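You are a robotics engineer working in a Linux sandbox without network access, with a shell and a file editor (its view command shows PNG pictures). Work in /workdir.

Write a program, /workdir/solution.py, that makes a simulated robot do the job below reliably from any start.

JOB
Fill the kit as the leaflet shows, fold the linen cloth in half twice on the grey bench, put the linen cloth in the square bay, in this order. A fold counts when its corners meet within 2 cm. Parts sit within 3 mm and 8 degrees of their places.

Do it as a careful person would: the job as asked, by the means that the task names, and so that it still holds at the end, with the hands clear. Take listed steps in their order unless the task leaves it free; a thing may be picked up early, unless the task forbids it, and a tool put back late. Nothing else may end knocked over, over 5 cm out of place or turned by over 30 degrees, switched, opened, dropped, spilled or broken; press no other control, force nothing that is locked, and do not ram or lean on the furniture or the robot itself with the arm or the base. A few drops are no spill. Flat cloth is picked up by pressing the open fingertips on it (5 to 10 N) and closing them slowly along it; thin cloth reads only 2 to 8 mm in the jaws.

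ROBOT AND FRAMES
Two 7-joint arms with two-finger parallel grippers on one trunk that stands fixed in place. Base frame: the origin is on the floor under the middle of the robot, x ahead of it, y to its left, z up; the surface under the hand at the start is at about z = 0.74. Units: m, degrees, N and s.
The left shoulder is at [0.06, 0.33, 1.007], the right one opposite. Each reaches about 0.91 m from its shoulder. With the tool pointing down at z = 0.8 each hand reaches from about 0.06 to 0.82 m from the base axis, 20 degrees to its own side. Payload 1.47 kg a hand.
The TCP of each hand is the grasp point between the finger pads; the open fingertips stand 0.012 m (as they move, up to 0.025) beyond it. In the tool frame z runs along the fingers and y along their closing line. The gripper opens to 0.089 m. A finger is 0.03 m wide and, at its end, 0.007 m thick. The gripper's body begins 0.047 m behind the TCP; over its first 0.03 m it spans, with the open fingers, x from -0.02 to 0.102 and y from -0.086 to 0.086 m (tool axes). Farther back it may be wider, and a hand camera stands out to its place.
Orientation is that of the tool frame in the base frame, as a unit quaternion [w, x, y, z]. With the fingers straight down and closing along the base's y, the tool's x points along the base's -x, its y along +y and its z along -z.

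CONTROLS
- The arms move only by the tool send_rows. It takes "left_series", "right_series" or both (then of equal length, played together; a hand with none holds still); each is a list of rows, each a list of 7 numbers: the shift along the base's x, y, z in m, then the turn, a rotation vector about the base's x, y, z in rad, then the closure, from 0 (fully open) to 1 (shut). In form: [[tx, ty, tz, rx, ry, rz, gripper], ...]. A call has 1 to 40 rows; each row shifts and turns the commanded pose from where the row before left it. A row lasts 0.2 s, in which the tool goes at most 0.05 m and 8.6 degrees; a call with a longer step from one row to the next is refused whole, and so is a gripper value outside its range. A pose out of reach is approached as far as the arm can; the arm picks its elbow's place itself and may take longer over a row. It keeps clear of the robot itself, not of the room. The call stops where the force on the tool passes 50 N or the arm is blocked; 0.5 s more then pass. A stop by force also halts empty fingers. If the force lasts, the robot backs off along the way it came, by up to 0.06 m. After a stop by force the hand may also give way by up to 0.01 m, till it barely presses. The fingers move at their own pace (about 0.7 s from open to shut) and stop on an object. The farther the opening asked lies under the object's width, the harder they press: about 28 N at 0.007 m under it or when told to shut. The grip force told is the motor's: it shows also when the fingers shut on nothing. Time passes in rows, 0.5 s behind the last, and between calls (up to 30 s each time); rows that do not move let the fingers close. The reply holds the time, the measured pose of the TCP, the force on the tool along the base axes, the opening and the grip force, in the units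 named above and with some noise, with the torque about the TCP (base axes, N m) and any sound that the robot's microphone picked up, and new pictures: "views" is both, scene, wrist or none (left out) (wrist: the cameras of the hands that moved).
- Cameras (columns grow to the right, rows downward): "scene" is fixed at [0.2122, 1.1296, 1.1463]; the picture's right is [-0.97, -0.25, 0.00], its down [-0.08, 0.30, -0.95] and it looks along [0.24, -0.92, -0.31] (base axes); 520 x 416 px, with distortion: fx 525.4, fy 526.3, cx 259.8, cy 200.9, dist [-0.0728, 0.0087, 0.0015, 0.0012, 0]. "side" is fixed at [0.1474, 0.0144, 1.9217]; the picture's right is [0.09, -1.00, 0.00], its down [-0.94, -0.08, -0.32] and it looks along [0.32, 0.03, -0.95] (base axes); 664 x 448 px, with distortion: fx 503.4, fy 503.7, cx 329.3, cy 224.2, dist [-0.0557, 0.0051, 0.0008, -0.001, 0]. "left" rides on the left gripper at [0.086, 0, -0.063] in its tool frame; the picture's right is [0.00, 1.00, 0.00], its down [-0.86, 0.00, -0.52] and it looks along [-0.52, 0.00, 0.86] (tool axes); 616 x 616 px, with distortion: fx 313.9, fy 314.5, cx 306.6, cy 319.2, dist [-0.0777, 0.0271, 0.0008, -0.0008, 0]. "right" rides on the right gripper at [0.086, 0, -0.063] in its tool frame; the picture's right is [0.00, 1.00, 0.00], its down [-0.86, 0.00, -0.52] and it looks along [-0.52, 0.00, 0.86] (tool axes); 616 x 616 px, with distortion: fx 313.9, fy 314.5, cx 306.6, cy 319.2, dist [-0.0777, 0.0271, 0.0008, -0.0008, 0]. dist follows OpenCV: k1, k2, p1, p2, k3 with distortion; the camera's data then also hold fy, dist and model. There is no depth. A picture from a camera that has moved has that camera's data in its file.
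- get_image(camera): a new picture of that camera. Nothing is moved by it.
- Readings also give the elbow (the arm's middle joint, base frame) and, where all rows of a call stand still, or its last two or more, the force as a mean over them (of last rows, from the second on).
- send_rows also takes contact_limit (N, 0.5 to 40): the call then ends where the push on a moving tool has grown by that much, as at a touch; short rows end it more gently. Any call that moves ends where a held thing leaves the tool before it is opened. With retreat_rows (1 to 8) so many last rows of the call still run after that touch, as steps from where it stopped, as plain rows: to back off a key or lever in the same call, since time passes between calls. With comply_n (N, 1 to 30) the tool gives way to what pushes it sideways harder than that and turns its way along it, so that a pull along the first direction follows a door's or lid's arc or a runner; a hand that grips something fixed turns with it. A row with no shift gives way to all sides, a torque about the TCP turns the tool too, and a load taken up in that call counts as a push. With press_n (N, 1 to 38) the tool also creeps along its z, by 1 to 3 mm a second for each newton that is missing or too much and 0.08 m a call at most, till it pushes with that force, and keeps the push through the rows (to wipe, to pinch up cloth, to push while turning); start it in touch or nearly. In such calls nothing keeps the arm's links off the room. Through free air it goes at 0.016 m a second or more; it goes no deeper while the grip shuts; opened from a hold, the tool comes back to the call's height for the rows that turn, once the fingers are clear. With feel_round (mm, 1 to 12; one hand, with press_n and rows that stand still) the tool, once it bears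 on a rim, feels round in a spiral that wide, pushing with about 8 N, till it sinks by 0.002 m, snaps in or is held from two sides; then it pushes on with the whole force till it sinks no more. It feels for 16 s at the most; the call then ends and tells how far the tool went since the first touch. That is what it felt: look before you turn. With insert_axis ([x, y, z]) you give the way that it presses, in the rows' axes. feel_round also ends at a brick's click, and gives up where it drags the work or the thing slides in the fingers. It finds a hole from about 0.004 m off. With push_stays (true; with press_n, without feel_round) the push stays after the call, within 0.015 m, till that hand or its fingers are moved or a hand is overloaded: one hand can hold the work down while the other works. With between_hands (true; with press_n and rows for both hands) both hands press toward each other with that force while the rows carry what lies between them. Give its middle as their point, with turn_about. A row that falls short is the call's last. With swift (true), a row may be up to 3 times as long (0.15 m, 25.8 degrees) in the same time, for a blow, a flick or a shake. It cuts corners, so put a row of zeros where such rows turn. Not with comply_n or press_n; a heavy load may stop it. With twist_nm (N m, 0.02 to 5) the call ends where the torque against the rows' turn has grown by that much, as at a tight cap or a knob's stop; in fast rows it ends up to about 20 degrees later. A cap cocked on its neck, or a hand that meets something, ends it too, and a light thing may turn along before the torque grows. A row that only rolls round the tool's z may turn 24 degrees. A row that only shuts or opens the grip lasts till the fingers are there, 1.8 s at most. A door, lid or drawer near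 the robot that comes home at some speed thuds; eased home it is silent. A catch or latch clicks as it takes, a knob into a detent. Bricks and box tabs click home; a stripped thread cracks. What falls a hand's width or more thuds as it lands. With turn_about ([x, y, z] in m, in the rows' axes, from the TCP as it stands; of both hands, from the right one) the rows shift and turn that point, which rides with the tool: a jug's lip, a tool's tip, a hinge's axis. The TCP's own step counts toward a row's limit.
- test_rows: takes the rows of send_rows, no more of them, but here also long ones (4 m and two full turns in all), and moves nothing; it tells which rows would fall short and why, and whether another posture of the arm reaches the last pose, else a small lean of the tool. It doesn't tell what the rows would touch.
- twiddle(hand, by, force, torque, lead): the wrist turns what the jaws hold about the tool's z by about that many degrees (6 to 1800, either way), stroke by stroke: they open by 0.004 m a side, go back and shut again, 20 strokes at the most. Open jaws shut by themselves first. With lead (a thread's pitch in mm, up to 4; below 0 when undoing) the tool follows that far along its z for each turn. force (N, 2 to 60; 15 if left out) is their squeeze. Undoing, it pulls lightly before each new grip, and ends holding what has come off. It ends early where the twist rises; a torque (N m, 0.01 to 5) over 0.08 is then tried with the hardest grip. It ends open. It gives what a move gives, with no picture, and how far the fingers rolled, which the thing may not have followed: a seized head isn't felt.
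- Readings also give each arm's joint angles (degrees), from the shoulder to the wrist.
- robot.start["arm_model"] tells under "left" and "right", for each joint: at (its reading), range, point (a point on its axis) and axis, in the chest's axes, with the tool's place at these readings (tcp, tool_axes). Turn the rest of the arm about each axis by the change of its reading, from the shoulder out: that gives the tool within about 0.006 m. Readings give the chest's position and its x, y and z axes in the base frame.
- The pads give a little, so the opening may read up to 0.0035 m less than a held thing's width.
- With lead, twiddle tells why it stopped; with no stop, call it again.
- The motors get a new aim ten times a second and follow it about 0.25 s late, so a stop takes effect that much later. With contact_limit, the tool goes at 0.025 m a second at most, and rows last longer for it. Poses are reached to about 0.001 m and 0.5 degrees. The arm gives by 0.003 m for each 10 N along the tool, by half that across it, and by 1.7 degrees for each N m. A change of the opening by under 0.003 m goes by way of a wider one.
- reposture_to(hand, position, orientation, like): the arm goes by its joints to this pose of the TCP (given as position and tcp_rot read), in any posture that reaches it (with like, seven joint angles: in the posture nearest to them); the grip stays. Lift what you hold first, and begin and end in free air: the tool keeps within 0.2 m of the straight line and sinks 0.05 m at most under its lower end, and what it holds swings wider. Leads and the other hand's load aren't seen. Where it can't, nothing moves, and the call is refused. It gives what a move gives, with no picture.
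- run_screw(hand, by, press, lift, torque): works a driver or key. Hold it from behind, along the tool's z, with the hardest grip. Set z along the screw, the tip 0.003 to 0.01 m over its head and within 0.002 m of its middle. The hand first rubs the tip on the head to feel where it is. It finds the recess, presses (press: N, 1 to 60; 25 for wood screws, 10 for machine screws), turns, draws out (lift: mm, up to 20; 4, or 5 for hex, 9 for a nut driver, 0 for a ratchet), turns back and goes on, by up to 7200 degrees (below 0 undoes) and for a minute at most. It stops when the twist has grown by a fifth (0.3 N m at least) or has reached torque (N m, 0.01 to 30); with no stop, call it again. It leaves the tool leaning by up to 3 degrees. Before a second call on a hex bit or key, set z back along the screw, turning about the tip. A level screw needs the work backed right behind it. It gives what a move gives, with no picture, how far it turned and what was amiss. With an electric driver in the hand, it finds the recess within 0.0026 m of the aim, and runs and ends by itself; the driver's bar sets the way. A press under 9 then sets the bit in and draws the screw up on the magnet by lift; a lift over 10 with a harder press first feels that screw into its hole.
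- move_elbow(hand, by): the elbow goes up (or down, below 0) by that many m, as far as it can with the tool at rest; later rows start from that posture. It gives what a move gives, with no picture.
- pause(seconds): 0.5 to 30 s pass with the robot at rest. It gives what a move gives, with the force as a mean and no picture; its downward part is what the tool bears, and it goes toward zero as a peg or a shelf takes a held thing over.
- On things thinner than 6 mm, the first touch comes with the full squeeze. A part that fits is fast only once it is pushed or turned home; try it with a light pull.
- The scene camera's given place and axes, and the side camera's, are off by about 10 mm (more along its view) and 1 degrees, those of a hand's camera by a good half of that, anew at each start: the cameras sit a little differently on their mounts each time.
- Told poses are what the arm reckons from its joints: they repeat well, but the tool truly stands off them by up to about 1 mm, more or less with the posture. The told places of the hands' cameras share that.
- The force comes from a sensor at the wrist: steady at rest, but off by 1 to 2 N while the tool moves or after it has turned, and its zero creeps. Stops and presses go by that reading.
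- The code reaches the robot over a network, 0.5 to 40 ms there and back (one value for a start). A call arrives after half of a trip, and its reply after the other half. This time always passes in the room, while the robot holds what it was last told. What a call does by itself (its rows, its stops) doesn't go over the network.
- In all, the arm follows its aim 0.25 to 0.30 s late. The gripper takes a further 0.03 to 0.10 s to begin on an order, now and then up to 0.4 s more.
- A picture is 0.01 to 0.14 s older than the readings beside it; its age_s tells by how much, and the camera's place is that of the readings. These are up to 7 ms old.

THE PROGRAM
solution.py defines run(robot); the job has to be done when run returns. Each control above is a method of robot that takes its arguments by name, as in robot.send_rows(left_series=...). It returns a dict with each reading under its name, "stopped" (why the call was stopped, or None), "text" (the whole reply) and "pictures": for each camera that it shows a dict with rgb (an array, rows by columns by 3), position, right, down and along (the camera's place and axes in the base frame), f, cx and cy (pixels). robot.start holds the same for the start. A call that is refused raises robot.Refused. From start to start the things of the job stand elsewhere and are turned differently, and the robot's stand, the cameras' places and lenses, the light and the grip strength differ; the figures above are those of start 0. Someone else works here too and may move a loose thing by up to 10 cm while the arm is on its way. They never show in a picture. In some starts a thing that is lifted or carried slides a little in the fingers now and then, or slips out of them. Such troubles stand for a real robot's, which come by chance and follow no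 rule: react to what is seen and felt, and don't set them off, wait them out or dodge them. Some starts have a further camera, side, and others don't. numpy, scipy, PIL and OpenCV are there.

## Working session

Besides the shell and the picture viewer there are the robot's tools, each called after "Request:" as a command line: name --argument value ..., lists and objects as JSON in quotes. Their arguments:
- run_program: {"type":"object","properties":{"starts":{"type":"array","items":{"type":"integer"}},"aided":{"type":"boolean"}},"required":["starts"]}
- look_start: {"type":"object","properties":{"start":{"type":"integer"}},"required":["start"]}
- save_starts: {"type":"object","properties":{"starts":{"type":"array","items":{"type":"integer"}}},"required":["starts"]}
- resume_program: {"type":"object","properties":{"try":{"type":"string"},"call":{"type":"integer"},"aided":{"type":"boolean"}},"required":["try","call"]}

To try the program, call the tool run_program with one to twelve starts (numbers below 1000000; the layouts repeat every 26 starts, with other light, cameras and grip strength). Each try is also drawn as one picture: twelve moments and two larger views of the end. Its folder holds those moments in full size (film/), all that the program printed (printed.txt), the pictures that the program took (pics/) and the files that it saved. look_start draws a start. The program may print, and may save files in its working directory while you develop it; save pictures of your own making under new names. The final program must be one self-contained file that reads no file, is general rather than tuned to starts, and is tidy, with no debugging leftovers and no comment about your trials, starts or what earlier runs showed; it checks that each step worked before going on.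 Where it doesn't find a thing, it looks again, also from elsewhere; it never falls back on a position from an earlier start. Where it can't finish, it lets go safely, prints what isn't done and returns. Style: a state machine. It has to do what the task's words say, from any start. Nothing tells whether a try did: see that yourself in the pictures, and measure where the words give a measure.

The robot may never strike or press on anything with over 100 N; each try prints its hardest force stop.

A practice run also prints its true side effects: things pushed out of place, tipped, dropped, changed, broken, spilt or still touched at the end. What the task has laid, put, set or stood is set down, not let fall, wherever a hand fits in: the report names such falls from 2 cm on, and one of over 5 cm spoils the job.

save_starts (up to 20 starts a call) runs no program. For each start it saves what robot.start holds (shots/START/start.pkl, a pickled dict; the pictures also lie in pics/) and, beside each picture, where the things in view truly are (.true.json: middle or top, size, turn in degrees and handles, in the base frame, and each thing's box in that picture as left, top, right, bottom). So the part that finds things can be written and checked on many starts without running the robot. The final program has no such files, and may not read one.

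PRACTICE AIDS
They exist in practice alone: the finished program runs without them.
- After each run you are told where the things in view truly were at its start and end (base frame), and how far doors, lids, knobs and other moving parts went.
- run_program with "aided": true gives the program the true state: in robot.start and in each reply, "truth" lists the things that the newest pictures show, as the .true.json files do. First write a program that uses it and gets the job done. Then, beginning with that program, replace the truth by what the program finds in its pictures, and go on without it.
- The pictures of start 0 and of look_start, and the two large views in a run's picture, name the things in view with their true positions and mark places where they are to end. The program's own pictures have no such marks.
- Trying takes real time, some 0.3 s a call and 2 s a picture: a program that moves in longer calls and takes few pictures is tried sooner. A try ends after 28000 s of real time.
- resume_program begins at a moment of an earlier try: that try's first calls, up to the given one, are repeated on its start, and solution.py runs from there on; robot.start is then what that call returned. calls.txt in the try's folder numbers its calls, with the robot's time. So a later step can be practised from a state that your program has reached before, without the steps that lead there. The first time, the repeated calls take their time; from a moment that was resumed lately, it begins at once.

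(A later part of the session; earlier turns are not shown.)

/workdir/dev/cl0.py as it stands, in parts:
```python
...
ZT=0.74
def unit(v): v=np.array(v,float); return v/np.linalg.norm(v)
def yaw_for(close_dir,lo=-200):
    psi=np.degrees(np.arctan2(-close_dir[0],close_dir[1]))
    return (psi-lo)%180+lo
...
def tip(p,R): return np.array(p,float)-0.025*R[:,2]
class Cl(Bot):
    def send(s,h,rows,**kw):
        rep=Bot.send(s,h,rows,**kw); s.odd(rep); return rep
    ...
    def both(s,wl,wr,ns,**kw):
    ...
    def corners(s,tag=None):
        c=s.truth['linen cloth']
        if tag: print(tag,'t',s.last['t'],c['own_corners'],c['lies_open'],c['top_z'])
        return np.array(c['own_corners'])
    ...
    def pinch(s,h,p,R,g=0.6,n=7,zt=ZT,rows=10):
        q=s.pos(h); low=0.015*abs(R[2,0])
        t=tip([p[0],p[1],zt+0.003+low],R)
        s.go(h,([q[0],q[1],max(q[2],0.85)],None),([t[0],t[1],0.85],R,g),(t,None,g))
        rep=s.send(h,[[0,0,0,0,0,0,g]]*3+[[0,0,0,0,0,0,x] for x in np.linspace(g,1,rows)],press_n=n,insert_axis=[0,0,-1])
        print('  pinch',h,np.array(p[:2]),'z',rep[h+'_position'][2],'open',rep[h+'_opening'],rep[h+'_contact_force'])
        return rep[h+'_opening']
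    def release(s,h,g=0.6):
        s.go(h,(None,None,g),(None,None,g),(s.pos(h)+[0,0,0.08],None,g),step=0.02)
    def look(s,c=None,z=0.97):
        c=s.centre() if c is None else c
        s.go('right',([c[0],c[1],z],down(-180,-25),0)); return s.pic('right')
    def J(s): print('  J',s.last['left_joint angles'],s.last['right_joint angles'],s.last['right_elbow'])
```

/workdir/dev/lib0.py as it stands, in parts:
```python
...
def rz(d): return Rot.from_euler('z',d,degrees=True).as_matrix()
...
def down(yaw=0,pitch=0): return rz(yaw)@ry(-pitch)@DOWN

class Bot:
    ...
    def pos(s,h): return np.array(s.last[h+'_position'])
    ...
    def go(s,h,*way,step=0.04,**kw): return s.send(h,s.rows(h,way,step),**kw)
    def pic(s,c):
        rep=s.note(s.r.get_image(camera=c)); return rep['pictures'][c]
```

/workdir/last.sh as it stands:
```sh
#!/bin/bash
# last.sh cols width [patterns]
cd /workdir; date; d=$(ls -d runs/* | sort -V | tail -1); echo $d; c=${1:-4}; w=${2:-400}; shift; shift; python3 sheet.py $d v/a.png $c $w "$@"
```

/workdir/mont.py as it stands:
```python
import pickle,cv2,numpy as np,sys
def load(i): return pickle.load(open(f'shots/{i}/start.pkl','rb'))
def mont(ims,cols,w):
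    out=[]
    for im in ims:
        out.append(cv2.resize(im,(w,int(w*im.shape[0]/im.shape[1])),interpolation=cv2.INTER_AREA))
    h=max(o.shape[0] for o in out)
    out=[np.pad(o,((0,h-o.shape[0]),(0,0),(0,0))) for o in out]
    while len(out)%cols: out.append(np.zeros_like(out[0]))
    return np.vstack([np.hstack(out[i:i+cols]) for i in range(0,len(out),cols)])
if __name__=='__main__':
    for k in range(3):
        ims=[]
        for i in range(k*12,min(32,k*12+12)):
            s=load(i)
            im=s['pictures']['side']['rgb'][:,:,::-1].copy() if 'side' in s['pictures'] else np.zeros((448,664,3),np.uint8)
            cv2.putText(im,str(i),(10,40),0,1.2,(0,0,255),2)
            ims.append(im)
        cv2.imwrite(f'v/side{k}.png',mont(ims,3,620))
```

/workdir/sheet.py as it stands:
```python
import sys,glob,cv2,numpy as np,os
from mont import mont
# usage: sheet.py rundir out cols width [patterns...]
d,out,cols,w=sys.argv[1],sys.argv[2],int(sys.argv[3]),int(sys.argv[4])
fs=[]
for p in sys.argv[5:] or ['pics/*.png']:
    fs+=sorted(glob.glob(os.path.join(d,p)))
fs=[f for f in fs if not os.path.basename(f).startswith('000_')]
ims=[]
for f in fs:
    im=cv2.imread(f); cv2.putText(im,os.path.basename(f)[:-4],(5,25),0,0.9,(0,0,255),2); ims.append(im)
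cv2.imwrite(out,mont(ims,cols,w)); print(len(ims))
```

Request:
run_program --starts '[0]' --aided true

```text
start 0: the program ran to its end; ended at 55 s after 24 calls; force stops 0; side effects: none; picture: runs/006_start0/film.png
truly, at the start (base frame, m): green gel jar middle [0.432, 0.355, 0.766], turned -100.0 degrees; blue gel jar middle [0.445, 0.298, 0.766], turned 0.0 degrees; pink gel jar middle [0.364, 0.533, 0.754], turned -78.0 degrees; purple gel jar middle [0.515, 0.377, 0.766], turned 95.0 degrees; beige gel jar middle [0.505, 0.295, 0.766], turned 107.0 degrees; ring mould middle [0.427, 0.523, 0.751], turned 147.0 degrees; mixing beaker middle [0.626, 0.405, 0.772], turned 27.0 degrees; gloss bottle middle [0.385, 0.438, 0.791], turned 125.0 degrees; yellow tint bottle middle [0.377, 0.35, 0.787], turned -49.0 degrees; red tint bottle middle [0.666, 0.339, 0.787], turned 37.0 degrees; small resin bottle middle [0.588, 0.497, 0.787], turned 167.0 degrees; linen cloth middle [0.571, -0.324, 0.76], its own corners [[0.644, -0.424, 0.741], [0.592, -0.345, 0.741], [0.525, -0.253, 0.741], [0.463, -0.361, 0.741]], 25% lying open; grey bench top [0.735, 0.205, 0.74], turned -90.0 degrees; square bay top [0.512, -0.006, 0.757], turned -90.0 degrees; class kit middle [0.512, 0.077, 0.762], turned -90.0 degrees; kit board middle [0.63, 0.175, 0.75], turned -90.0 degrees
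truly, at the end (base frame, m): green gel jar middle [0.432, 0.355, 0.766], turned -100.0 degrees; blue gel jar middle [0.445, 0.298, 0.766], turned 0.0 degrees; pink gel jar middle [0.364, 0.533, 0.754], turned -78.0 degrees; purple gel jar middle [0.515, 0.377, 0.766], turned 95.0 degrees; beige gel jar middle [0.505, 0.295, 0.766], turned 107.0 degrees; ring mould middle [0.427, 0.523, 0.751], turned 147.0 degrees; mixing beaker middle [0.626, 0.405, 0.772], turned 27.0 degrees; gloss bottle middle [0.385, 0.438, 0.791], turned 125.0 degrees; yellow tint bottle middle [0.377, 0.35, 0.787], turned -49.0 degrees; red tint bottle middle [0.666, 0.339, 0.787], turned 37.0 degrees; small resin bottle middle [0.588, 0.497, 0.787], turned 167.0 degrees; linen cloth middle [0.486, -0.284, 0.743], its own corners [[0.365, -0.168, 0.749], [0.631, -0.191, 0.741], [0.569, -0.23, 0.742], [0.365, -0.366, 0.742]], 67% lying open; grey bench top [0.735, 0.205, 0.74], turned -90.0 degrees; square bay top [0.512, -0.006, 0.757], turned -90.0 degrees; class kit middle [0.512, 0.077, 0.762], turned -90.0 degrees; kit board middle [0.63, 0.175, 0.75], turned -90.0 degrees
s t 10.1 [[0.644, -0.424, 0.741], [0.592, -0.345, 0.741], [0.525, -0.253, 0.741], [0.463, -0.361, 0.741]] 0.25 0.806
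  pinch right [ 0.48  -0.355] z 0.7661 open 0.002 [-0.3, -1.2, 8.0]
hang t 20.0 [[0.367, -0.272, 0.903], [0.521, -0.338, 0.798], [0.44, -0.266, 0.929], [0.467, -0.299, 1.12]] 0.18 1.14
turn 0 164.05460409907715 -54.05460409907715
hang2 t 27.3 [[0.396, -0.28, 0.902], [0.471, -0.362, 0.8], [0.497, -0.268, 0.931], [0.468, -0.305, 1.124]] 0.16 1.145
  ! 31.5 ['left hand out of reach, approached as far as the arm can: row 8 (row 8: the arm would meet the other arm; short by 0.011 m and 2.0 degrees)']
  J [-44.9, -44.5, 107.6, 112.8, -20.3, 20.0, 80.7] [-2.9, -12.0, 5.9, 99.4, 1.3, 92.4, 57.1] [0.0503, -0.3239, 1.3041]
near t 33.2 [[0.409, -0.282, 0.9], [0.468, -0.358, 0.799], [0.498, -0.266, 0.932], [0.468, -0.304, 1.124]] 0.16 1.145
0.0015
held t 34.9 [[0.417, -0.287, 0.899], [0.468, -0.357, 0.8], [0.505, -0.267, 0.932], [0.468, -0.304, 1.124]] 0.15 1.145
up t 40.5 [[0.542, -0.164, 1.047], [0.565, -0.166, 0.807], [0.555, -0.2, 0.881], [0.545, -0.369, 1.05]] 0.13 1.069
  J [-129.4, -25.2, 161.5, 77.5, 41.1, 62.6, -69.5] [-0.6, 1.5, -4.6, 97.4, 0.5, 81.0, -95.2] [0.1201, -0.3349, 1.2991]
laid t 46.3 [[0.377, -0.159, 0.757], [0.632, -0.191, 0.741], [0.569, -0.23, 0.742], [0.375, -0.373, 0.754]] 0.64 0.766
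free t 50.7 [[0.365, -0.168, 0.749], [0.631, -0.191, 0.741], [0.569, -0.23, 0.742], [0.365, -0.366, 0.742]] 0.67 0.76
```

```bash
cd /workdir; ./last.sh 4 420; head -8 $(ls -d runs/* | sort -V | tail -1)/printed.txt
```

```text
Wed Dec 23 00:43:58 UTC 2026
runs/006_start0
8
s t 10.1 [[0.644, -0.424, 0.741], [0.592, -0.345, 0.741], [0.525, -0.253, 0.741], [0.463, -0.361, 0.741]] 0.25 0.806
  pinch right [ 0.48  -0.355] z 0.7661 open 0.002 [-0.3, -1.2, 8.0]
hang t 20.0 [[0.367, -0.272, 0.903], [0.521, -0.338, 0.798], [0.44, -0.266, 0.929], [0.467, -0.299, 1.12]] 0.18 1.14
turn 0 164.05460409907715 -54.05460409907715
hang2 t 27.3 [[0.396, -0.28, 0.902], [0.471, -0.362, 0.8], [0.497, -0.268, 0.931], [0.468, -0.305, 1.124]] 0.16 1.145
  ! 31.5 ['left hand out of reach, approached as far as the arm can: row 8 (row 8: the arm would meet the other arm; short by 0.011 m and 2.0 degrees)']
  J [-44.9, -44.5, 107.6, 112.8, -20.3, 20.0, 80.7] [-2.9, -12.0, 5.9, 99.4, 1.3, 92.4, 57.1] [0.0503, -0.3239, 1.3041]
near t 33.2 [[0.409, -0.282, 0.9], [0.468, -0.358, 0.799], [0.498, -0.266, 0.932], [0.468, -0.304, 1.124]] 0.16 1.145
```

View /workdir/v/a.png

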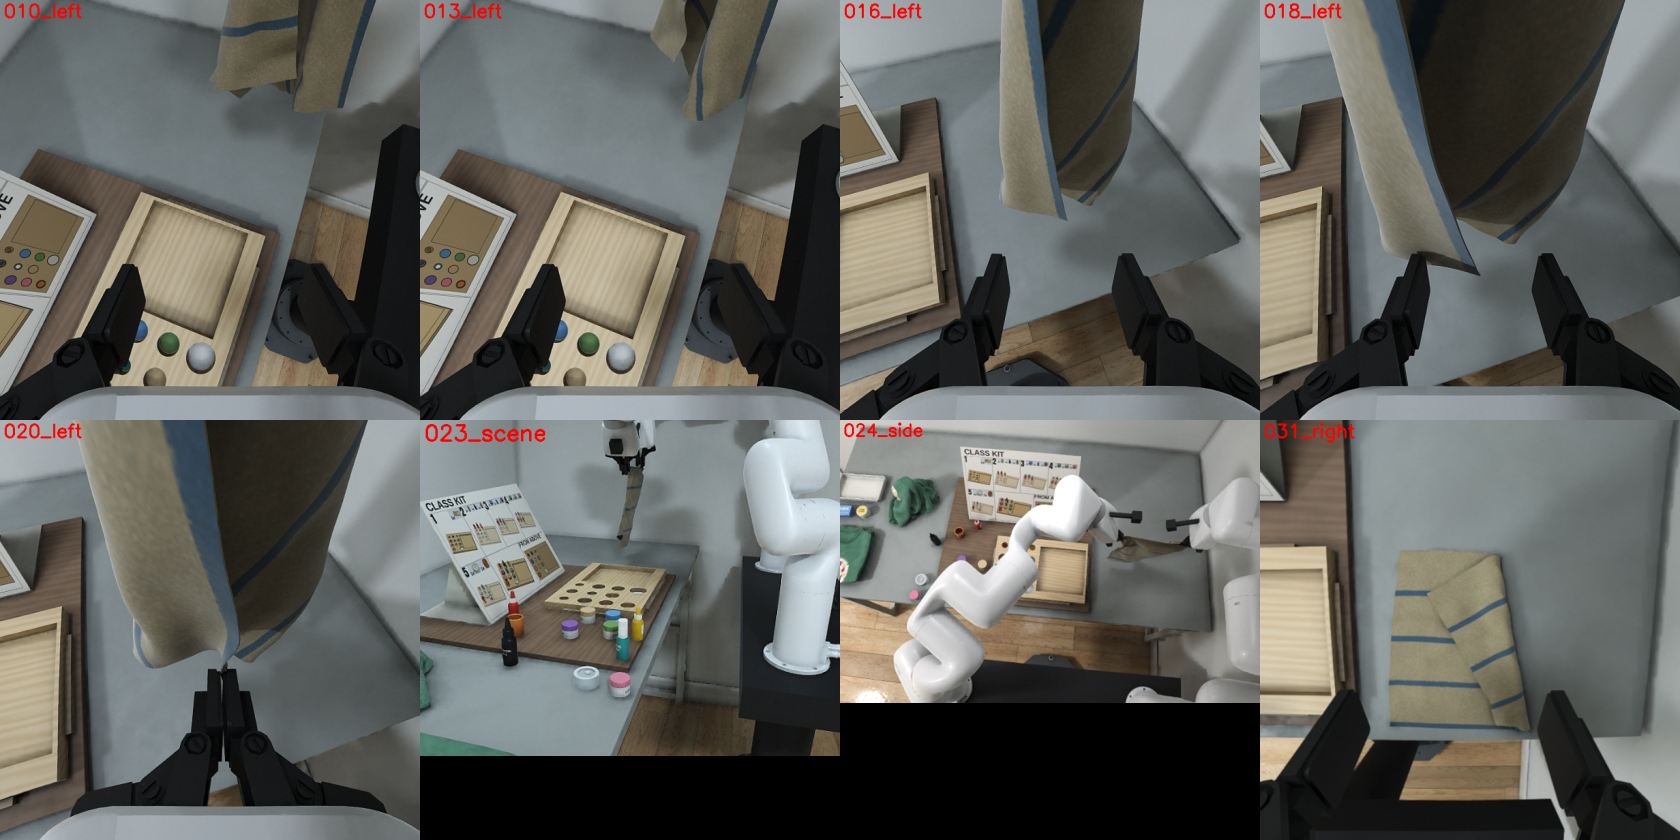

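```bash
cd /workdir; cat runs/006_start0/calls.txt | tr '\n' ';'; cat > dev/e5.py <<'E'
def run(robot):
    b=Cl(robot); h='right'
    K=np.array([0.512,0.077,0.76]); yb=K[1]-0.197; x0=K[0]-0.167
    RL=down(-270,-35); RR=down(-270,0)
    yl=yb-0.04; w=0.22
    L=lambda x,z:(tip([x,yl,z],RL),RL); Rr=lambda x,z:(tip([x,yl-w,z],RR),RR)
    b.both([L(x0+0.2,1.07)],[Rr(x0+0.2,1.07)],[20]); b.corners('up')
    for w in (0.24,0.25,0.26):
        b.both([L(x0+0.2,1.07),L(x0+0.2,1.07)],[Rr(x0+0.2,1.07)]*2,[2,3]); b.corners('w%.2f'%w); print(b.last['left_contact_force'],b.last['right_contact_force'],b.last['left_opening'],b.last['right_opening'])
        if b.last['right_contact_force'][1]>2: break
    b.pic('side'); b.J()
    path=[(x0+0.30,1.03),(x0+0.30,1.0),(x0+0.18,0.87),(x0+0.07,0.775),(x0+0.03,0.755)]
    b.both([L(*p) for p in path],[Rr(*p) for p in path],[6,3,7,7,3]); b.corners('laid')
    b.both([(None,None,0.6),(None,None),L(x0,0.85)],[(None,None,0.6),(None,None),Rr(x0,0.85)],[2,2,4]); b.corners('free')
    b.go('left',([0.42,yb+0.15,1.0],None)); b.look()
E
cat dev/lib0.py dev/kin.py dev/cl0.py dev/e5.py > solution.py
```

```text
1 2.3 s send_rows;2 10.1 s send_rows;3 12.4 s send_rows;4 16.2 s send_rows;5 20.0 s send_rows;6 22.5 s pause;7 22.6 s get_image;8 24.8 s send_rows;9 27.3 s pause;10 27.3 s get_image;11 31.5 s send_rows;12 31.5 s get_image;13 33.2 s send_rows;14 33.3 s get_image;15 34.9 s send_rows;16 34.9 s get_image;17 40.5 s send_rows;18 40.5 s get_image;19 40.5 s get_image;20 46.3 s send_rows;21 50.7 s send_rows;22 52.5 s send_rows;23 55.5 s send_rows;24 55.5 s get_image;
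```

Request:
resume_program --try "006_start0" --call 15 --aided true

```text
start 0: the program ran to its end; ended at 56 s after 8 calls; force stops 0; side effects: none; picture: runs/007_start0/film.png
truly, at the start (base frame, m): green gel jar middle [0.432, 0.355, 0.766], turned -100.0 degrees; blue gel jar middle [0.445, 0.298, 0.766], turned 0.0 degrees; pink gel jar middle [0.364, 0.533, 0.754], turned -78.0 degrees; purple gel jar middle [0.515, 0.377, 0.766], turned 95.0 degrees; beige gel jar middle [0.505, 0.295, 0.766], turned 107.0 degrees; ring mould middle [0.427, 0.523, 0.751], turned 147.0 degrees; mixing beaker middle [0.626, 0.405, 0.772], turned 27.0 degrees; gloss bottle middle [0.385, 0.438, 0.791], turned 125.0 degrees; yellow tint bottle middle [0.377, 0.35, 0.787], turned -49.0 degrees; red tint bottle middle [0.666, 0.339, 0.787], turned 37.0 degrees; small resin bottle middle [0.588, 0.497, 0.787], turned 167.0 degrees; linen cloth middle [0.571, -0.324, 0.76], its own corners [[0.644, -0.424, 0.741], [0.592, -0.345, 0.741], [0.525, -0.253, 0.741], [0.463, -0.361, 0.741]], 25% lying open; grey bench top [0.735, 0.205, 0.74], turned -90.0 degrees; square bay top [0.512, -0.006, 0.757], turned -90.0 degrees; class kit middle [0.512, 0.077, 0.762], turned -90.0 degrees; kit board middle [0.63, 0.175, 0.75], turned -90.0 degrees
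truly, at the end (base frame, m): green gel jar middle [0.432, 0.355, 0.766], turned -100.0 degrees; blue gel jar middle [0.445, 0.298, 0.766], turned 0.0 degrees; pink gel jar middle [0.364, 0.533, 0.754], turned -78.0 degrees; purple gel jar middle [0.515, 0.377, 0.766], turned 95.0 degrees; beige gel jar middle [0.505, 0.295, 0.766], turned 107.0 degrees; ring mould middle [0.427, 0.523, 0.751], turned 147.0 degrees; mixing beaker middle [0.626, 0.405, 0.772], turned 27.0 degrees; gloss bottle middle [0.385, 0.438, 0.791], turned 125.0 degrees; yellow tint bottle middle [0.377, 0.35, 0.787], turned -49.0 degrees; red tint bottle middle [0.666, 0.339, 0.787], turned 37.0 degrees; small resin bottle middle [0.588, 0.497, 0.787], turned 167.0 degrees; linen cloth middle [0.467, -0.32, 0.741], its own corners [[0.361, -0.163, 0.753], [0.617, -0.215, 0.741], [0.574, -0.483, 0.741], [0.344, -0.396, 0.757]], 93% lying open; grey bench top [0.735, 0.205, 0.74], turned -90.0 degrees; square bay top [0.512, -0.006, 0.757], turned -90.0 degrees; class kit middle [0.512, 0.077, 0.762], turned -90.0 degrees; kit board middle [0.63, 0.175, 0.75], turned -90.0 degrees
up t 39.4 [[0.547, -0.164, 1.064], [0.55, -0.187, 0.833], [0.565, -0.453, 0.864], [0.545, -0.386, 1.068]] 0.11 1.091
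w0.24 t 41.0 [[0.546, -0.166, 1.064], [0.544, -0.202, 0.835], [0.549, -0.468, 0.867], [0.546, -0.403, 1.07]] 0.11 1.091
[-1.1, -3.2, -1.2] [-0.2, 2.6, 1.4] 0.0013 0.002
  J [-122.8, -26.7, 150.6, 74.1, 46.0, 67.7, -70.0] [-9.4, 2.2, 1.5, 93.3, -0.1, 84.1, 82.1] [0.123, -0.3391, 1.2979]
laid t 46.9 [[0.376, -0.163, 0.75], [0.617, -0.215, 0.741], [0.574, -0.483, 0.741], [0.376, -0.406, 0.754]] 0.85 0.776
free t 50.4 [[0.361, -0.163, 0.753], [0.617, -0.215, 0.741], [0.574, -0.483, 0.741], [0.344, -0.395, 0.757]] 0.93 0.758
```

```bash
cd /workdir; ./last.sh 2 600; cat $(ls -d runs/* | sort -V | tail -1)/calls.txt | tail -12 | tr '\n' ';'
```

```text
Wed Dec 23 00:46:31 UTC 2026
runs/007_start0
2
12 31.5 s get_image;13 33.2 s send_rows;14 33.3 s get_image;15 34.9 s send_rows;16 39.4 s send_rows;17 41.0 s send_rows;18 41.0 s get_image;19 46.9 s send_rows;20 50.4 s send_rows;21 53.0 s send_rows;22 56.0 s send_rows;23 56.0 s get_image;
```

View /workdir/v/a.png

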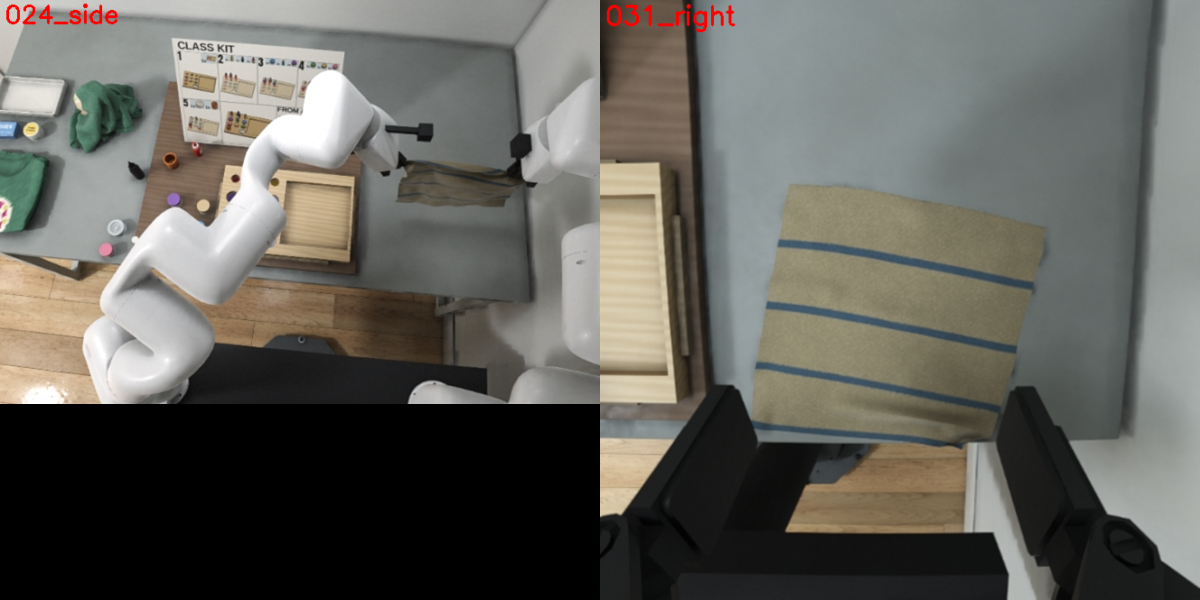

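```bash
cd /workdir; cat > dev/e6.py <<'E'
def run(robot):
    b=Cl(robot); h='right'
    for g,off,rot,side in [(0.6,0.018,0,0),(0.6,0.005,0,0),(0.8,0.008,0,0),(0.8,0.018,0,0),(0.75,0.022,90,0),(0.7,0.008,45,0.015)]:
        C=b.corners(); i=2
        e1,e2=unit((C[1]-C[2])[:2]),unit((C[3]-C[2])[:2]); d=unit(e1+e2)
        if rot==45: p=C[i,:2]+e2*off+e1*side; c=e2
        else: p=C[i,:2]+d*off; c=d if rot==0 else np.array([-d[1],d[0]])
        R=down(yaw_for(c))
        print('--',g,off,rot,C[i])
        b.pinch(h,p,R,g=g); P=b.pos(h); b.pic(h)
        print('  in tool',R.T@(b.corners()[i]-b.pos(h))-[0,0,0.025],'inward',R.T@[*d,0])
        b.go(h,(P+[*(d*0.03),0.06],None),step=0.02); b.pic(h)
        print('  in tool',R.T@(b.corners()[i]-b.pos(h))-[0,0,0.025])
        b.go(h,(P+[*(-d*0.01),0.004],None),step=0.02); b.release(h,0.6); b.pic(h)
        print('  after',b.corners()[i])
E
cat dev/lib0.py dev/kin.py dev/cl0.py dev/e6.py > solution.py
```

```text
(no output)
```

Request:
resume_program --try "007_start0" --call 22 --aided true

```text
start 0: the program ran to its end; ended at 149 s after 48 calls; force stops 0; side effects: none; picture: runs/008_start0/film.png
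truly, at the start (base frame, m): green gel jar middle [0.432, 0.355, 0.766], turned -100.0 degrees; blue gel jar middle [0.445, 0.298, 0.766], turned 0.0 degrees; pink gel jar middle [0.364, 0.533, 0.754], turned -78.0 degrees; purple gel jar middle [0.515, 0.377, 0.766], turned 95.0 degrees; beige gel jar middle [0.505, 0.295, 0.766], turned 107.0 degrees; ring mould middle [0.427, 0.523, 0.751], turned 147.0 degrees; mixing beaker middle [0.626, 0.405, 0.772], turned 27.0 degrees; gloss bottle middle [0.385, 0.438, 0.791], turned 125.0 degrees; yellow tint bottle middle [0.377, 0.35, 0.787], turned -49.0 degrees; red tint bottle middle [0.666, 0.339, 0.787], turned 37.0 degrees; small resin bottle middle [0.588, 0.497, 0.787], turned 167.0 degrees; linen cloth middle [0.571, -0.324, 0.76], its own corners [[0.644, -0.424, 0.741], [0.592, -0.345, 0.741], [0.525, -0.253, 0.741], [0.463, -0.361, 0.741]], 25% lying open; grey bench top [0.735, 0.205, 0.74], turned -90.0 degrees; square bay top [0.512, -0.006, 0.757], turned -90.0 degrees; class kit middle [0.512, 0.077, 0.762], turned -90.0 degrees; kit board middle [0.63, 0.175, 0.75], turned -90.0 degrees
truly, at the end (base frame, m): green gel jar middle [0.432, 0.355, 0.766], turned -100.0 degrees; blue gel jar middle [0.445, 0.298, 0.766], turned 0.0 degrees; pink gel jar middle [0.364, 0.533, 0.754], turned -78.0 degrees; purple gel jar middle [0.515, 0.377, 0.766], turned 95.0 degrees; beige gel jar middle [0.505, 0.295, 0.766], turned 107.0 degrees; ring mould middle [0.427, 0.523, 0.751], turned 147.0 degrees; mixing beaker middle [0.626, 0.405, 0.772], turned 27.0 degrees; gloss bottle middle [0.385, 0.438, 0.791], turned 125.0 degrees; yellow tint bottle middle [0.377, 0.35, 0.787], turned -49.0 degrees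; red tint bottle middle [0.666, 0.339, 0.787], turned 37.0 degrees; small resin bottle middle [0.588, 0.497, 0.787], turned 167.0 degrees; linen cloth middle [0.519, -0.403, 0.742], its own corners [[0.408, -0.247, 0.751], [0.665, -0.298, 0.741], [0.623, -0.539, 0.75], [0.399, -0.482, 0.756]], 91% lying open; grey bench top [0.735, 0.205, 0.74], turned -90.0 degrees; square bay top [0.512, -0.006, 0.757], turned -90.0 degrees; class kit middle [0.512, 0.077, 0.762], turned -90.0 degrees; kit board middle [0.63, 0.175, 0.75], turned -90.0 degrees
-- 0.6 0.018 0 [ 0.574 -0.483  0.741]
  pinch right [ 0.565 -0.467] z 0.7659 open 0.002 [-1.7, -0.4, 7.2]
  in tool [-0.002 -0.    -0.001] inward [ 0. -1.  0.]
  in tool [-0.003  0.    -0.   ]
  after [ 0.582 -0.495  0.741]
-- 0.6 0.005 0 [ 0.582 -0.495  0.741]
  pinch right [ 0.579 -0.491] z 0.766 open 0.0015 [-1.7, -0.1, 8.6]
  in tool [-0.004  0.002  0.001] inward [ 0. -1.  0.]
  in tool [-0.004  0.002  0.   ]
  after [ 0.592 -0.522  0.741]
-- 0.8 0.008 0 [ 0.592 -0.522  0.741]
  pinch right [ 0.588 -0.515] z 0.7657 open 0.0 [-0.5, -0.8, 6.1]
  in tool [0.002 0.003 0.001] inward [ 0. -1.  0.]
  in tool [0.003 0.046 0.056]
  after [ 0.597 -0.528  0.741]
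-- 0.8 0.018 0 [ 0.597 -0.528  0.741]
  pinch right [ 0.588 -0.512] z 0.7659 open 0.0015 [-1.8, -0.8, 8.3]
  in tool [0.001 0.011 0.001] inward [-0. -1.  0.]
  in tool [0.003 0.056 0.056]
  after [ 0.603 -0.534  0.741]
-- 0.75 0.022 90 [ 0.603 -0.534  0.741]
  pinch right [ 0.592 -0.515] z 0.7661 open 0.002 [-0.7, -0.8, 7.4]
  in tool [-0.024  0.001 -0.01 ] inward [1. 0. 0.]
  in tool [-0.023  0.001 -0.01 ]
  after [ 0.613 -0.545  0.752]
-- 0.7 0.008 45 [ 0.613 -0.545  0.752]
  pinch right [ 0.608 -0.528] z 0.7662 open 0.002 [-1.2, -0.7, 7.5]
  in tool [-0.011  0.    -0.006] inward [ 0.644 -0.765  0.   ]
  in tool [-0.009  0.    -0.008]
  after [ 0.623 -0.539  0.75 ]
```

```bash
cd /workdir; cat > crop.py <<'E'
import sys,glob,cv2,numpy as np,os
from mont import mont
d=sorted(glob.glob('runs/*'),key=lambda s:int(s[5:].split('_')[0]))[-1]
cols,w,x0,y0,x1,y1=map(int,sys.argv[1:7])
fs=[f for f in sorted(glob.glob(d+'/pics/'+(sys.argv[7] if len(sys.argv)>7 else '*.png'))) if '/000_' not in f]
ims=[]
for f in fs:
    im=cv2.imread(f)[y0:y1,x0:x1].copy(); cv2.putText(im,os.path.basename(f)[:-4],(5,20),0,0.6,(0,0,255),2); ims.append(im)
cv2.imwrite('v/a.png',mont(ims,cols,w))
E
python3 crop.py 6 280 140 200 480 540
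```

```text
(no output)
```

View /workdir/v/a.png

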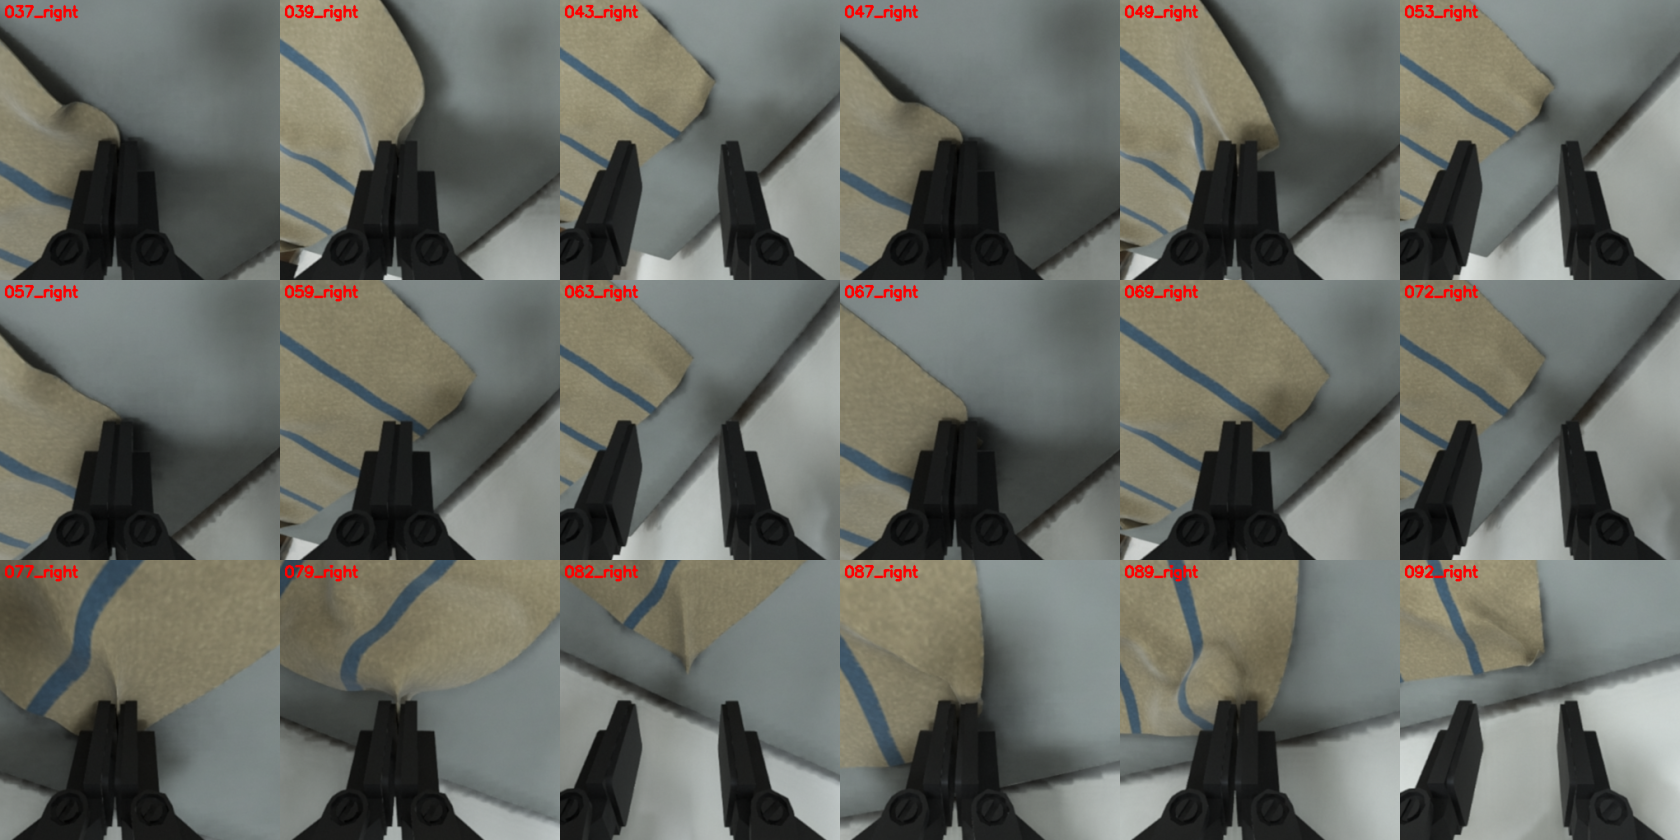

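```bash
cd /workdir; ls runs; ls dev; cat > dev/e7.py <<'E'
def pinch2(b,pl,RL,pr,RR,g=0.6):
    tl=tip([*pl,ZT+0.003+0.015*abs(RL[2,0])],RL); tr=tip([*pr,ZT+0.003+0.015*abs(RR[2,0])],RR)
    b.both([(tl+[0,0,0.07],RL,g),(tl,RL,g)],[(tr+[0,0,0.07],RR,g),(tr,RR,g)],[20,4])
    rows=[[0,0,0,0,0,0,g]]*3+[[0,0,0,0,0,0,x] for x in np.linspace(g,1,8)]
    for h in ('left','right'):
        rep=b.send(h,rows,press_n=7,insert_axis=[0,0,-1]); print(' pinch',h,rep['t'],rep[h+'_opening'],rep[h+'_position'],rep[h+'_contact_force'])
def tool_y(y,tilt):
    # closing axis y (horizontal), tilt toward the camera's side
    yaw=np.degrees(np.arctan2(-y[0],y[1])); return down(yaw,-tilt)
def run(robot):
    b=Cl(robot); t0=time.time()
    C=b.corners('s')
    D=[unit(unit((C[(i+1)%4]-C[i])[:2])+unit((C[i-1]-C[i])[:2])) for i in range(4)]
    RL=tool_y(D[1],30); RR=tool_y(D[2],0); print(RL,RR)
    if RR[0,0]<0: RR=tool_y(-D[2],0)
    pinch2(b,C[1,:2]+0.014*D[1],RL,C[2,:2]+0.014*D[2],RR); C=b.corners('pinched'); b.J()
    for h,i in (('left',1),('right',2)): print(b.R(h).T@(C[i]-b.pos(h))-[0,0,0.025])
    # bring the cloth square and clear of the front edge
    l0=b.pos('left')+0.025*RL[:,2]; r0=b.pos('right')+0.025*RR[:,2]; w=np.linalg.norm(l0-r0); print('w',w)
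    l1=np.array([0.66,-0.17,0.76]); r1=l1-[0,w,0]
    b.both([(tip(l0+[0,0,0.015],RL),),(tip(l1,RL),)],[(tip(r0+[0,0,0.015],RR),),(tip(r1,RR),)],[2,8]); C=b.corners('dragged')
    print('rt',time.time()-t0)
    wl=[];wr=[]
    for s,z in ((0.25,0.07),(0.5,0.10),(0.75,0.07),(0.92,0.035),(1.0,0.015)):
        wl.append((tip([*(l1+(C[0]-l1)*s)[:2],ZT+z+0.005],RL),)); wr.append((tip([*(r1+(C[3]-r1)*s)[:2],ZT+z],RR),))
    b.both(wl,wr,[4,3,3,3,3]); b.corners('over'); b.pic('right'); b.pic('left')
    b.both([(None,None,0.6),(None,),(b.pos('left')+[0,0,0.08],)],[(None,None,0.6),(None,),(b.pos('right')+[0,0,0.08],)],[2,2,4]); b.corners('free')
    b.go('left',([0.42,0.05,1.0],None)); b.look(z=0.90); print('rt',time.time()-t0)
E
cat dev/lib0.py dev/kin.py dev/cl0.py dev/e7.py > solution.py
```

```text
003_start0
004_start0
005_start0
006_start0
007_start0
008_start0
cl0.py
e1.py
e2.py
e3.py
e4.py
e5.py
e6.py
kin.py
lib0.py
```

Request:
resume_program --try "007_start0" --call 22 --aided true

```text
start 0: the program ran to its end; ended at 83 s after 11 calls; force stops 0; side effects: none; picture: runs/009_start0/film.png
truly, at the start (base frame, m): green gel jar middle [0.432, 0.355, 0.766], turned -100.0 degrees; blue gel jar middle [0.445, 0.298, 0.766], turned 0.0 degrees; pink gel jar middle [0.364, 0.533, 0.754], turned -78.0 degrees; purple gel jar middle [0.515, 0.377, 0.766], turned 95.0 degrees; beige gel jar middle [0.505, 0.295, 0.766], turned 107.0 degrees; ring mould middle [0.427, 0.523, 0.751], turned 147.0 degrees; mixing beaker middle [0.626, 0.405, 0.772], turned 27.0 degrees; gloss bottle middle [0.385, 0.438, 0.791], turned 125.0 degrees; yellow tint bottle middle [0.377, 0.35, 0.787], turned -49.0 degrees; red tint bottle middle [0.666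, 0.339, 0.787], turned 37.0 degrees; small resin bottle middle [0.588, 0.497, 0.787], turned 167.0 degrees; linen cloth middle [0.571, -0.324, 0.76], its own corners [[0.644, -0.424, 0.741], [0.592, -0.345, 0.741], [0.525, -0.253, 0.741], [0.463, -0.361, 0.741]], 25% lying open; grey bench top [0.735, 0.205, 0.74], turned -90.0 degrees; square bay top [0.512, -0.006, 0.757], turned -90.0 degrees; class kit middle [0.512, 0.077, 0.762], turned -90.0 degrees; kit board middle [0.63, 0.175, 0.75], turned -90.0 degrees
truly, at the end (base frame, m): green gel jar middle [0.432, 0.355, 0.766], turned -100.0 degrees; blue gel jar middle [0.445, 0.298, 0.766], turned 0.0 degrees; pink gel jar middle [0.364, 0.533, 0.754], turned -78.0 degrees; purple gel jar middle [0.515, 0.377, 0.766], turned 95.0 degrees; beige gel jar middle [0.505, 0.295, 0.766], turned 107.0 degrees; ring mould middle [0.427, 0.523, 0.751], turned 147.0 degrees; mixing beaker middle [0.626, 0.405, 0.772], turned 27.0 degrees; gloss bottle middle [0.385, 0.438, 0.791], turned 125.0 degrees; yellow tint bottle middle [0.377, 0.35, 0.787], turned -49.0 degrees; red tint bottle middle [0.666, 0.339, 0.787], turned 37.0 degrees; small resin bottle middle [0.588, 0.497, 0.787], turned 167.0 degrees; linen cloth middle [0.459, -0.265, 0.744], its own corners [[0.379, -0.148, 0.751], [0.432, -0.137, 0.743], [0.441, -0.393, 0.768], [0.445, -0.381, 0.755]], 42% lying open; grey bench top [0.735, 0.205, 0.74], turned -90.0 degrees; square bay top [0.512, -0.006, 0.757], turned -90.0 degrees; class kit middle [0.512, 0.077, 0.762], turned -90.0 degrees; kit board middle [0.63, 0.175, 0.75], turned -90.0 degrees
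s t 56.0 [[0.361, -0.163, 0.753], [0.617, -0.215, 0.741], [0.574, -0.483, 0.741], [0.344, -0.396, 0.757]] 0.93 0.758
[[ 0.493 -0.822  0.285]
 [-0.712 -0.569 -0.411]
 [ 0.5    0.    -0.866]] [[-0.865 -0.501  0.   ]
 [-0.501  0.865  0.   ]
 [ 0.     0.    -1.   ]]
 pinch left 65.7 0.0015 [0.598, -0.2154, 0.7694] [-2.9, -0.2, 6.9]
 pinch right 69.5 0.0015 [0.5686, -0.4702, 0.7661] [-0.8, 0.8, 6.3]
pinched t 69.5 [[0.373, -0.165, 0.752], [0.614, -0.218, 0.741], [0.573, -0.468, 0.74], [0.355, -0.4, 0.756]] 0.92 0.756
  J [-110.8, -65.3, 142.0, 70.5, 68.7, 33.8, -49.5] [8.5, 30.9, -25.0, 114.6, 20.4, 38.6, -59.6] [0.252, -0.324, 1.2341]
[-0.005 -0.012  0.005]
[0.005 0.    0.001]
w 0.24722546930405068
dragged t 72.0 [[0.415, -0.154, 0.752], [0.668, -0.163, 0.742], [0.663, -0.414, 0.755], [0.443, -0.387, 0.756]] 0.92 0.762
rt 59.83363723754883
over t 75.8 [[0.379, -0.148, 0.751], [0.425, -0.145, 0.75], [0.447, -0.386, 0.755], [0.445, -0.385, 0.749]] 0.42 0.763
free t 78.9 [[0.379, -0.148, 0.751], [0.432, -0.137, 0.743], [0.441, -0.393, 0.767], [0.445, -0.381, 0.755]] 0.42 0.772
rt 98.72939682006836
```

```bash
cd /workdir; ./last.sh 3 560; cat $(ls -d runs/* | sort -V | tail -1)/calls.txt | tail -12 | tr '\n' ';'
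```

```text
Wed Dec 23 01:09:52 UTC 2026
runs/009_start0
3
22 56.0 s send_rows;23 61.5 s send_rows;24 65.7 s send_rows;25 69.5 s send_rows;26 72.0 s send_rows;27 75.8 s send_rows;28 75.8 s get_image;29 75.9 s get_image;30 78.9 s send_rows;31 81.1 s send_rows;32 82.7 s send_rows;33 82.7 s get_image;
```

View /workdir/v/a.png

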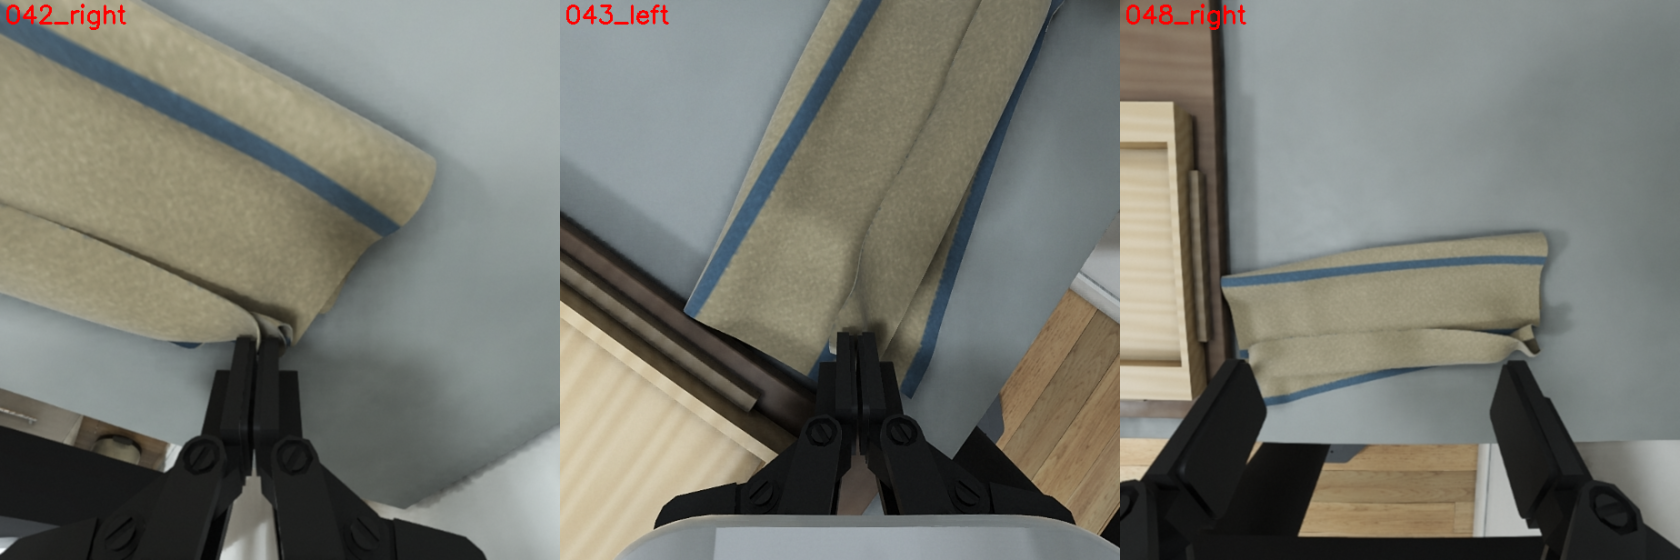

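```bash
cd /workdir; cat >> dev/cl0.py <<'E'
def pinch2(b,pl,RL,pr,RR,g=0.6,n=20):
    tl=tip([*pl,ZT+0.003+0.015*abs(RL[2,0])],RL); tr=tip([*pr,ZT+0.003+0.015*abs(RR[2,0])],RR)
    b.both([(tl+[0,0,0.07],RL,g),(tl,RL,g)],[(tr+[0,0,0.07],RR,g),(tr,RR,g)],[n,4])
    rows=[[0,0,0,0,0,0,g]]*3+[[0,0,0,0,0,0,x] for x in np.linspace(g,1,8)]
    for h in ('left','right'):
        rep=b.send(h,rows,press_n=7,insert_axis=[0,0,-1]); print(' pinch',h,rep['t'],rep[h+'_opening'],rep[h+'_position'],rep[h+'_contact_force'])
def tool_y(y,tilt):
    yaw=np.degrees(np.arctan2(-y[0],y[1])); return down(yaw,-tilt)
def diags(C): return [unit(unit((C[(i+1)%4]-C[i])[:2])+unit((C[i-1]-C[i])[:2])) for i in range(4)]
E
cat > dev/e8.py <<'E'
def run(robot):
    b=Cl(robot); t0=time.time()
    C=b.corners('s'); D=diags(C)
    b.go('right',([C[3,0]+0.04,C[3,1]+0.0,0.785],down(-180,0))); b.pic('right')
    b.go('right',([C[0,0]+0.04,C[0,1]-0.02,0.785],down(-180,0))); b.pic('right')
    b.go('right',([0.5,-0.4,0.85],down(-180,0)))
    RL=tool_y(D[1],25); RR=tool_y(-D[2],0)
    pinch2(b,C[1,:2]+0.016*D[1],RL,C[2,:2]+0.016*D[2],RR); C=b.corners('pinched')
    for h,i in (('left',1),('right',2)): print(b.R(h).T@(C[i]-b.pos(h))-[0,0,0.025])
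    l0=b.pos('left')+0.025*RL[:,2]; r0=b.pos('right')+0.025*RR[:,2]; w=np.linalg.norm(l0-r0); print('w',w)
    yl=-0.18; w+=0.008
    RL=rz(9)@RL; RR=rz(9)@RR
    def path(P,ns,**kw): return b.both([(tip([x,yl,ZT+z],RL),RL) for x,z in P],[(tip([x,yl-w,ZT+z],RR),RR) for x,z in P],ns,**kw)
    path([(0.58,0.10),(0.55,0.30),(0.55,0.30)],[5,8,5]); b.corners('hang'); print(b.last['left_contact_force'],b.last['right_contact_force'])
    b.pic('right'); b.pic('left')
    path([(0.55,0.27),(0.50,0.22),(0.43,0.14)],[2,5,6]); C=b.corners('half'); b.pic('right'); b.pic('left')
    l1=np.array([0.43,yl,0]); r1=np.array([0.43,yl-w,0]); wl=[];wr=[]
    for s,z in ((0.25,0.115),(0.6,0.07),(0.9,0.03),(1.0,0.012)):
        wl.append((tip([*(l1+(C[0]+[-0.005,-0.005,0]-l1)*s)[:2],ZT+z+0.005],RL),)); wr.append((tip([*(r1+(C[3]+[-0.005,0.005,0]-r1)*s)[:2],ZT+z],RR),))
    b.both(wl,wr,[3,3,3,3]); b.corners('over'); b.pic('right'); b.pic('left')
    b.both([(None,None,0.6),(None,),(b.pos('left')+[0,0,0.08],)],[(None,None,0.6),(None,),(b.pos('right')+[0,0,0.08],)],[2,2,4]); b.corners('free')
    b.go('left',([0.42,0.05,1.0],None)); b.look(z=0.90); print('rt',time.time()-t0)
E
cat dev/lib0.py dev/kin.py dev/cl0.py dev/e8.py > solution.py
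```

```text
(no output)
```

Request:
resume_program --try "007_start0" --call 22 --aided true

```text
start 0: the program ran to its end; ended at 93 s after 21 calls; force stops 0; side effects: none; picture: runs/010_start0/film.png
truly, at the start (base frame, m): green gel jar middle [0.432, 0.355, 0.766], turned -100.0 degrees; blue gel jar middle [0.445, 0.298, 0.766], turned 0.0 degrees; pink gel jar middle [0.364, 0.533, 0.754], turned -78.0 degrees; purple gel jar middle [0.515, 0.377, 0.766], turned 95.0 degrees; beige gel jar middle [0.505, 0.295, 0.766], turned 107.0 degrees; ring mould middle [0.427, 0.523, 0.751], turned 147.0 degrees; mixing beaker middle [0.626, 0.405, 0.772], turned 27.0 degrees; gloss bottle middle [0.385, 0.438, 0.791], turned 125.0 degrees; yellow tint bottle middle [0.377, 0.35, 0.787], turned -49.0 degrees; red tint bottle middle [0.666, 0.339, 0.787], turned 37.0 degrees; small resin bottle middle [0.588, 0.497, 0.787], turned 167.0 degrees; linen cloth middle [0.571, -0.324, 0.76], its own corners [[0.644, -0.424, 0.741], [0.592, -0.345, 0.741], [0.525, -0.253, 0.741], [0.463, -0.361, 0.741]], 25% lying open; grey bench top [0.735, 0.205, 0.74], turned -90.0 degrees; square bay top [0.512, -0.006, 0.757], turned -90.0 degrees; class kit middle [0.512, 0.077, 0.762], turned -90.0 degrees; kit board middle [0.63, 0.175, 0.75], turned -90.0 degrees
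truly, at the end (base frame, m): green gel jar middle [0.432, 0.355, 0.766], turned -100.0 degrees; blue gel jar middle [0.445, 0.298, 0.766], turned 0.0 degrees; pink gel jar middle [0.364, 0.533, 0.754], turned -78.0 degrees; purple gel jar middle [0.515, 0.377, 0.766], turned 95.0 degrees; beige gel jar middle [0.505, 0.295, 0.766], turned 107.0 degrees; ring mould middle [0.427, 0.523, 0.751], turned 147.0 degrees; mixing beaker middle [0.626, 0.405, 0.772], turned 27.0 degrees; gloss bottle middle [0.385, 0.438, 0.791], turned 125.0 degrees; yellow tint bottle middle [0.377, 0.35, 0.787], turned -49.0 degrees; red tint bottle middle [0.666, 0.339, 0.787], turned 37.0 degrees; small resin bottle middle [0.588, 0.497, 0.787], turned 167.0 degrees; linen cloth middle [0.463, -0.265, 0.743], its own corners [[0.514, -0.13, 0.741], [0.503, -0.126, 0.741], [0.531, -0.379, 0.741], [0.502, -0.365, 0.741]], 49% lying open; grey bench top [0.735, 0.205, 0.74], turned -90.0 degrees; square bay top [0.512, -0.006, 0.757], turned -90.0 degrees; class kit middle [0.512, 0.077, 0.762], turned -90.0 degrees; kit board middle [0.63, 0.175, 0.75], turned -90.0 degrees
s t 56.0 [[0.361, -0.163, 0.753], [0.617, -0.215, 0.741], [0.574, -0.483, 0.741], [0.344, -0.396, 0.757]] 0.93 0.758
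 pinch left 71.4 0.0015 [0.5987, -0.2184, 0.7697] [-3.4, 0.5, 7.8]
 pinch right 75.6 0.0015 [0.5665, -0.4684, 0.7662] [-0.7, 0.9, 6.6]
pinched t 75.6 [[0.372, -0.165, 0.752], [0.612, -0.217, 0.741], [0.572, -0.466, 0.74], [0.354, -0.4, 0.756]] 0.93 0.756
[-0.007 -0.012  0.004]
[0.006 0.001 0.001]
w 0.2440789580284998
hang t 79.8 [[0.517, -0.146, 0.8], [0.555, -0.171, 1.02], [0.554, -0.427, 1.036], [0.53, -0.381, 0.803]] 0.15 1.043
[-1.3, -3.7, -0.6] [-0.6, 2.8, 1.3]
half t 83.0 [[0.498, -0.138, 0.741], [0.436, -0.173, 0.868], [0.435, -0.429, 0.88], [0.508, -0.373, 0.741]] 0.4 0.887
over t 86.1 [[0.513, -0.13, 0.741], [0.499, -0.133, 0.745], [0.509, -0.366, 0.751], [0.501, -0.365, 0.74]] 0.47 0.759
free t 89.2 [[0.514, -0.13, 0.741], [0.503, -0.126, 0.741], [0.531, -0.379, 0.741], [0.502, -0.365, 0.741]] 0.49 0.762
rt 83.73106074333191
```

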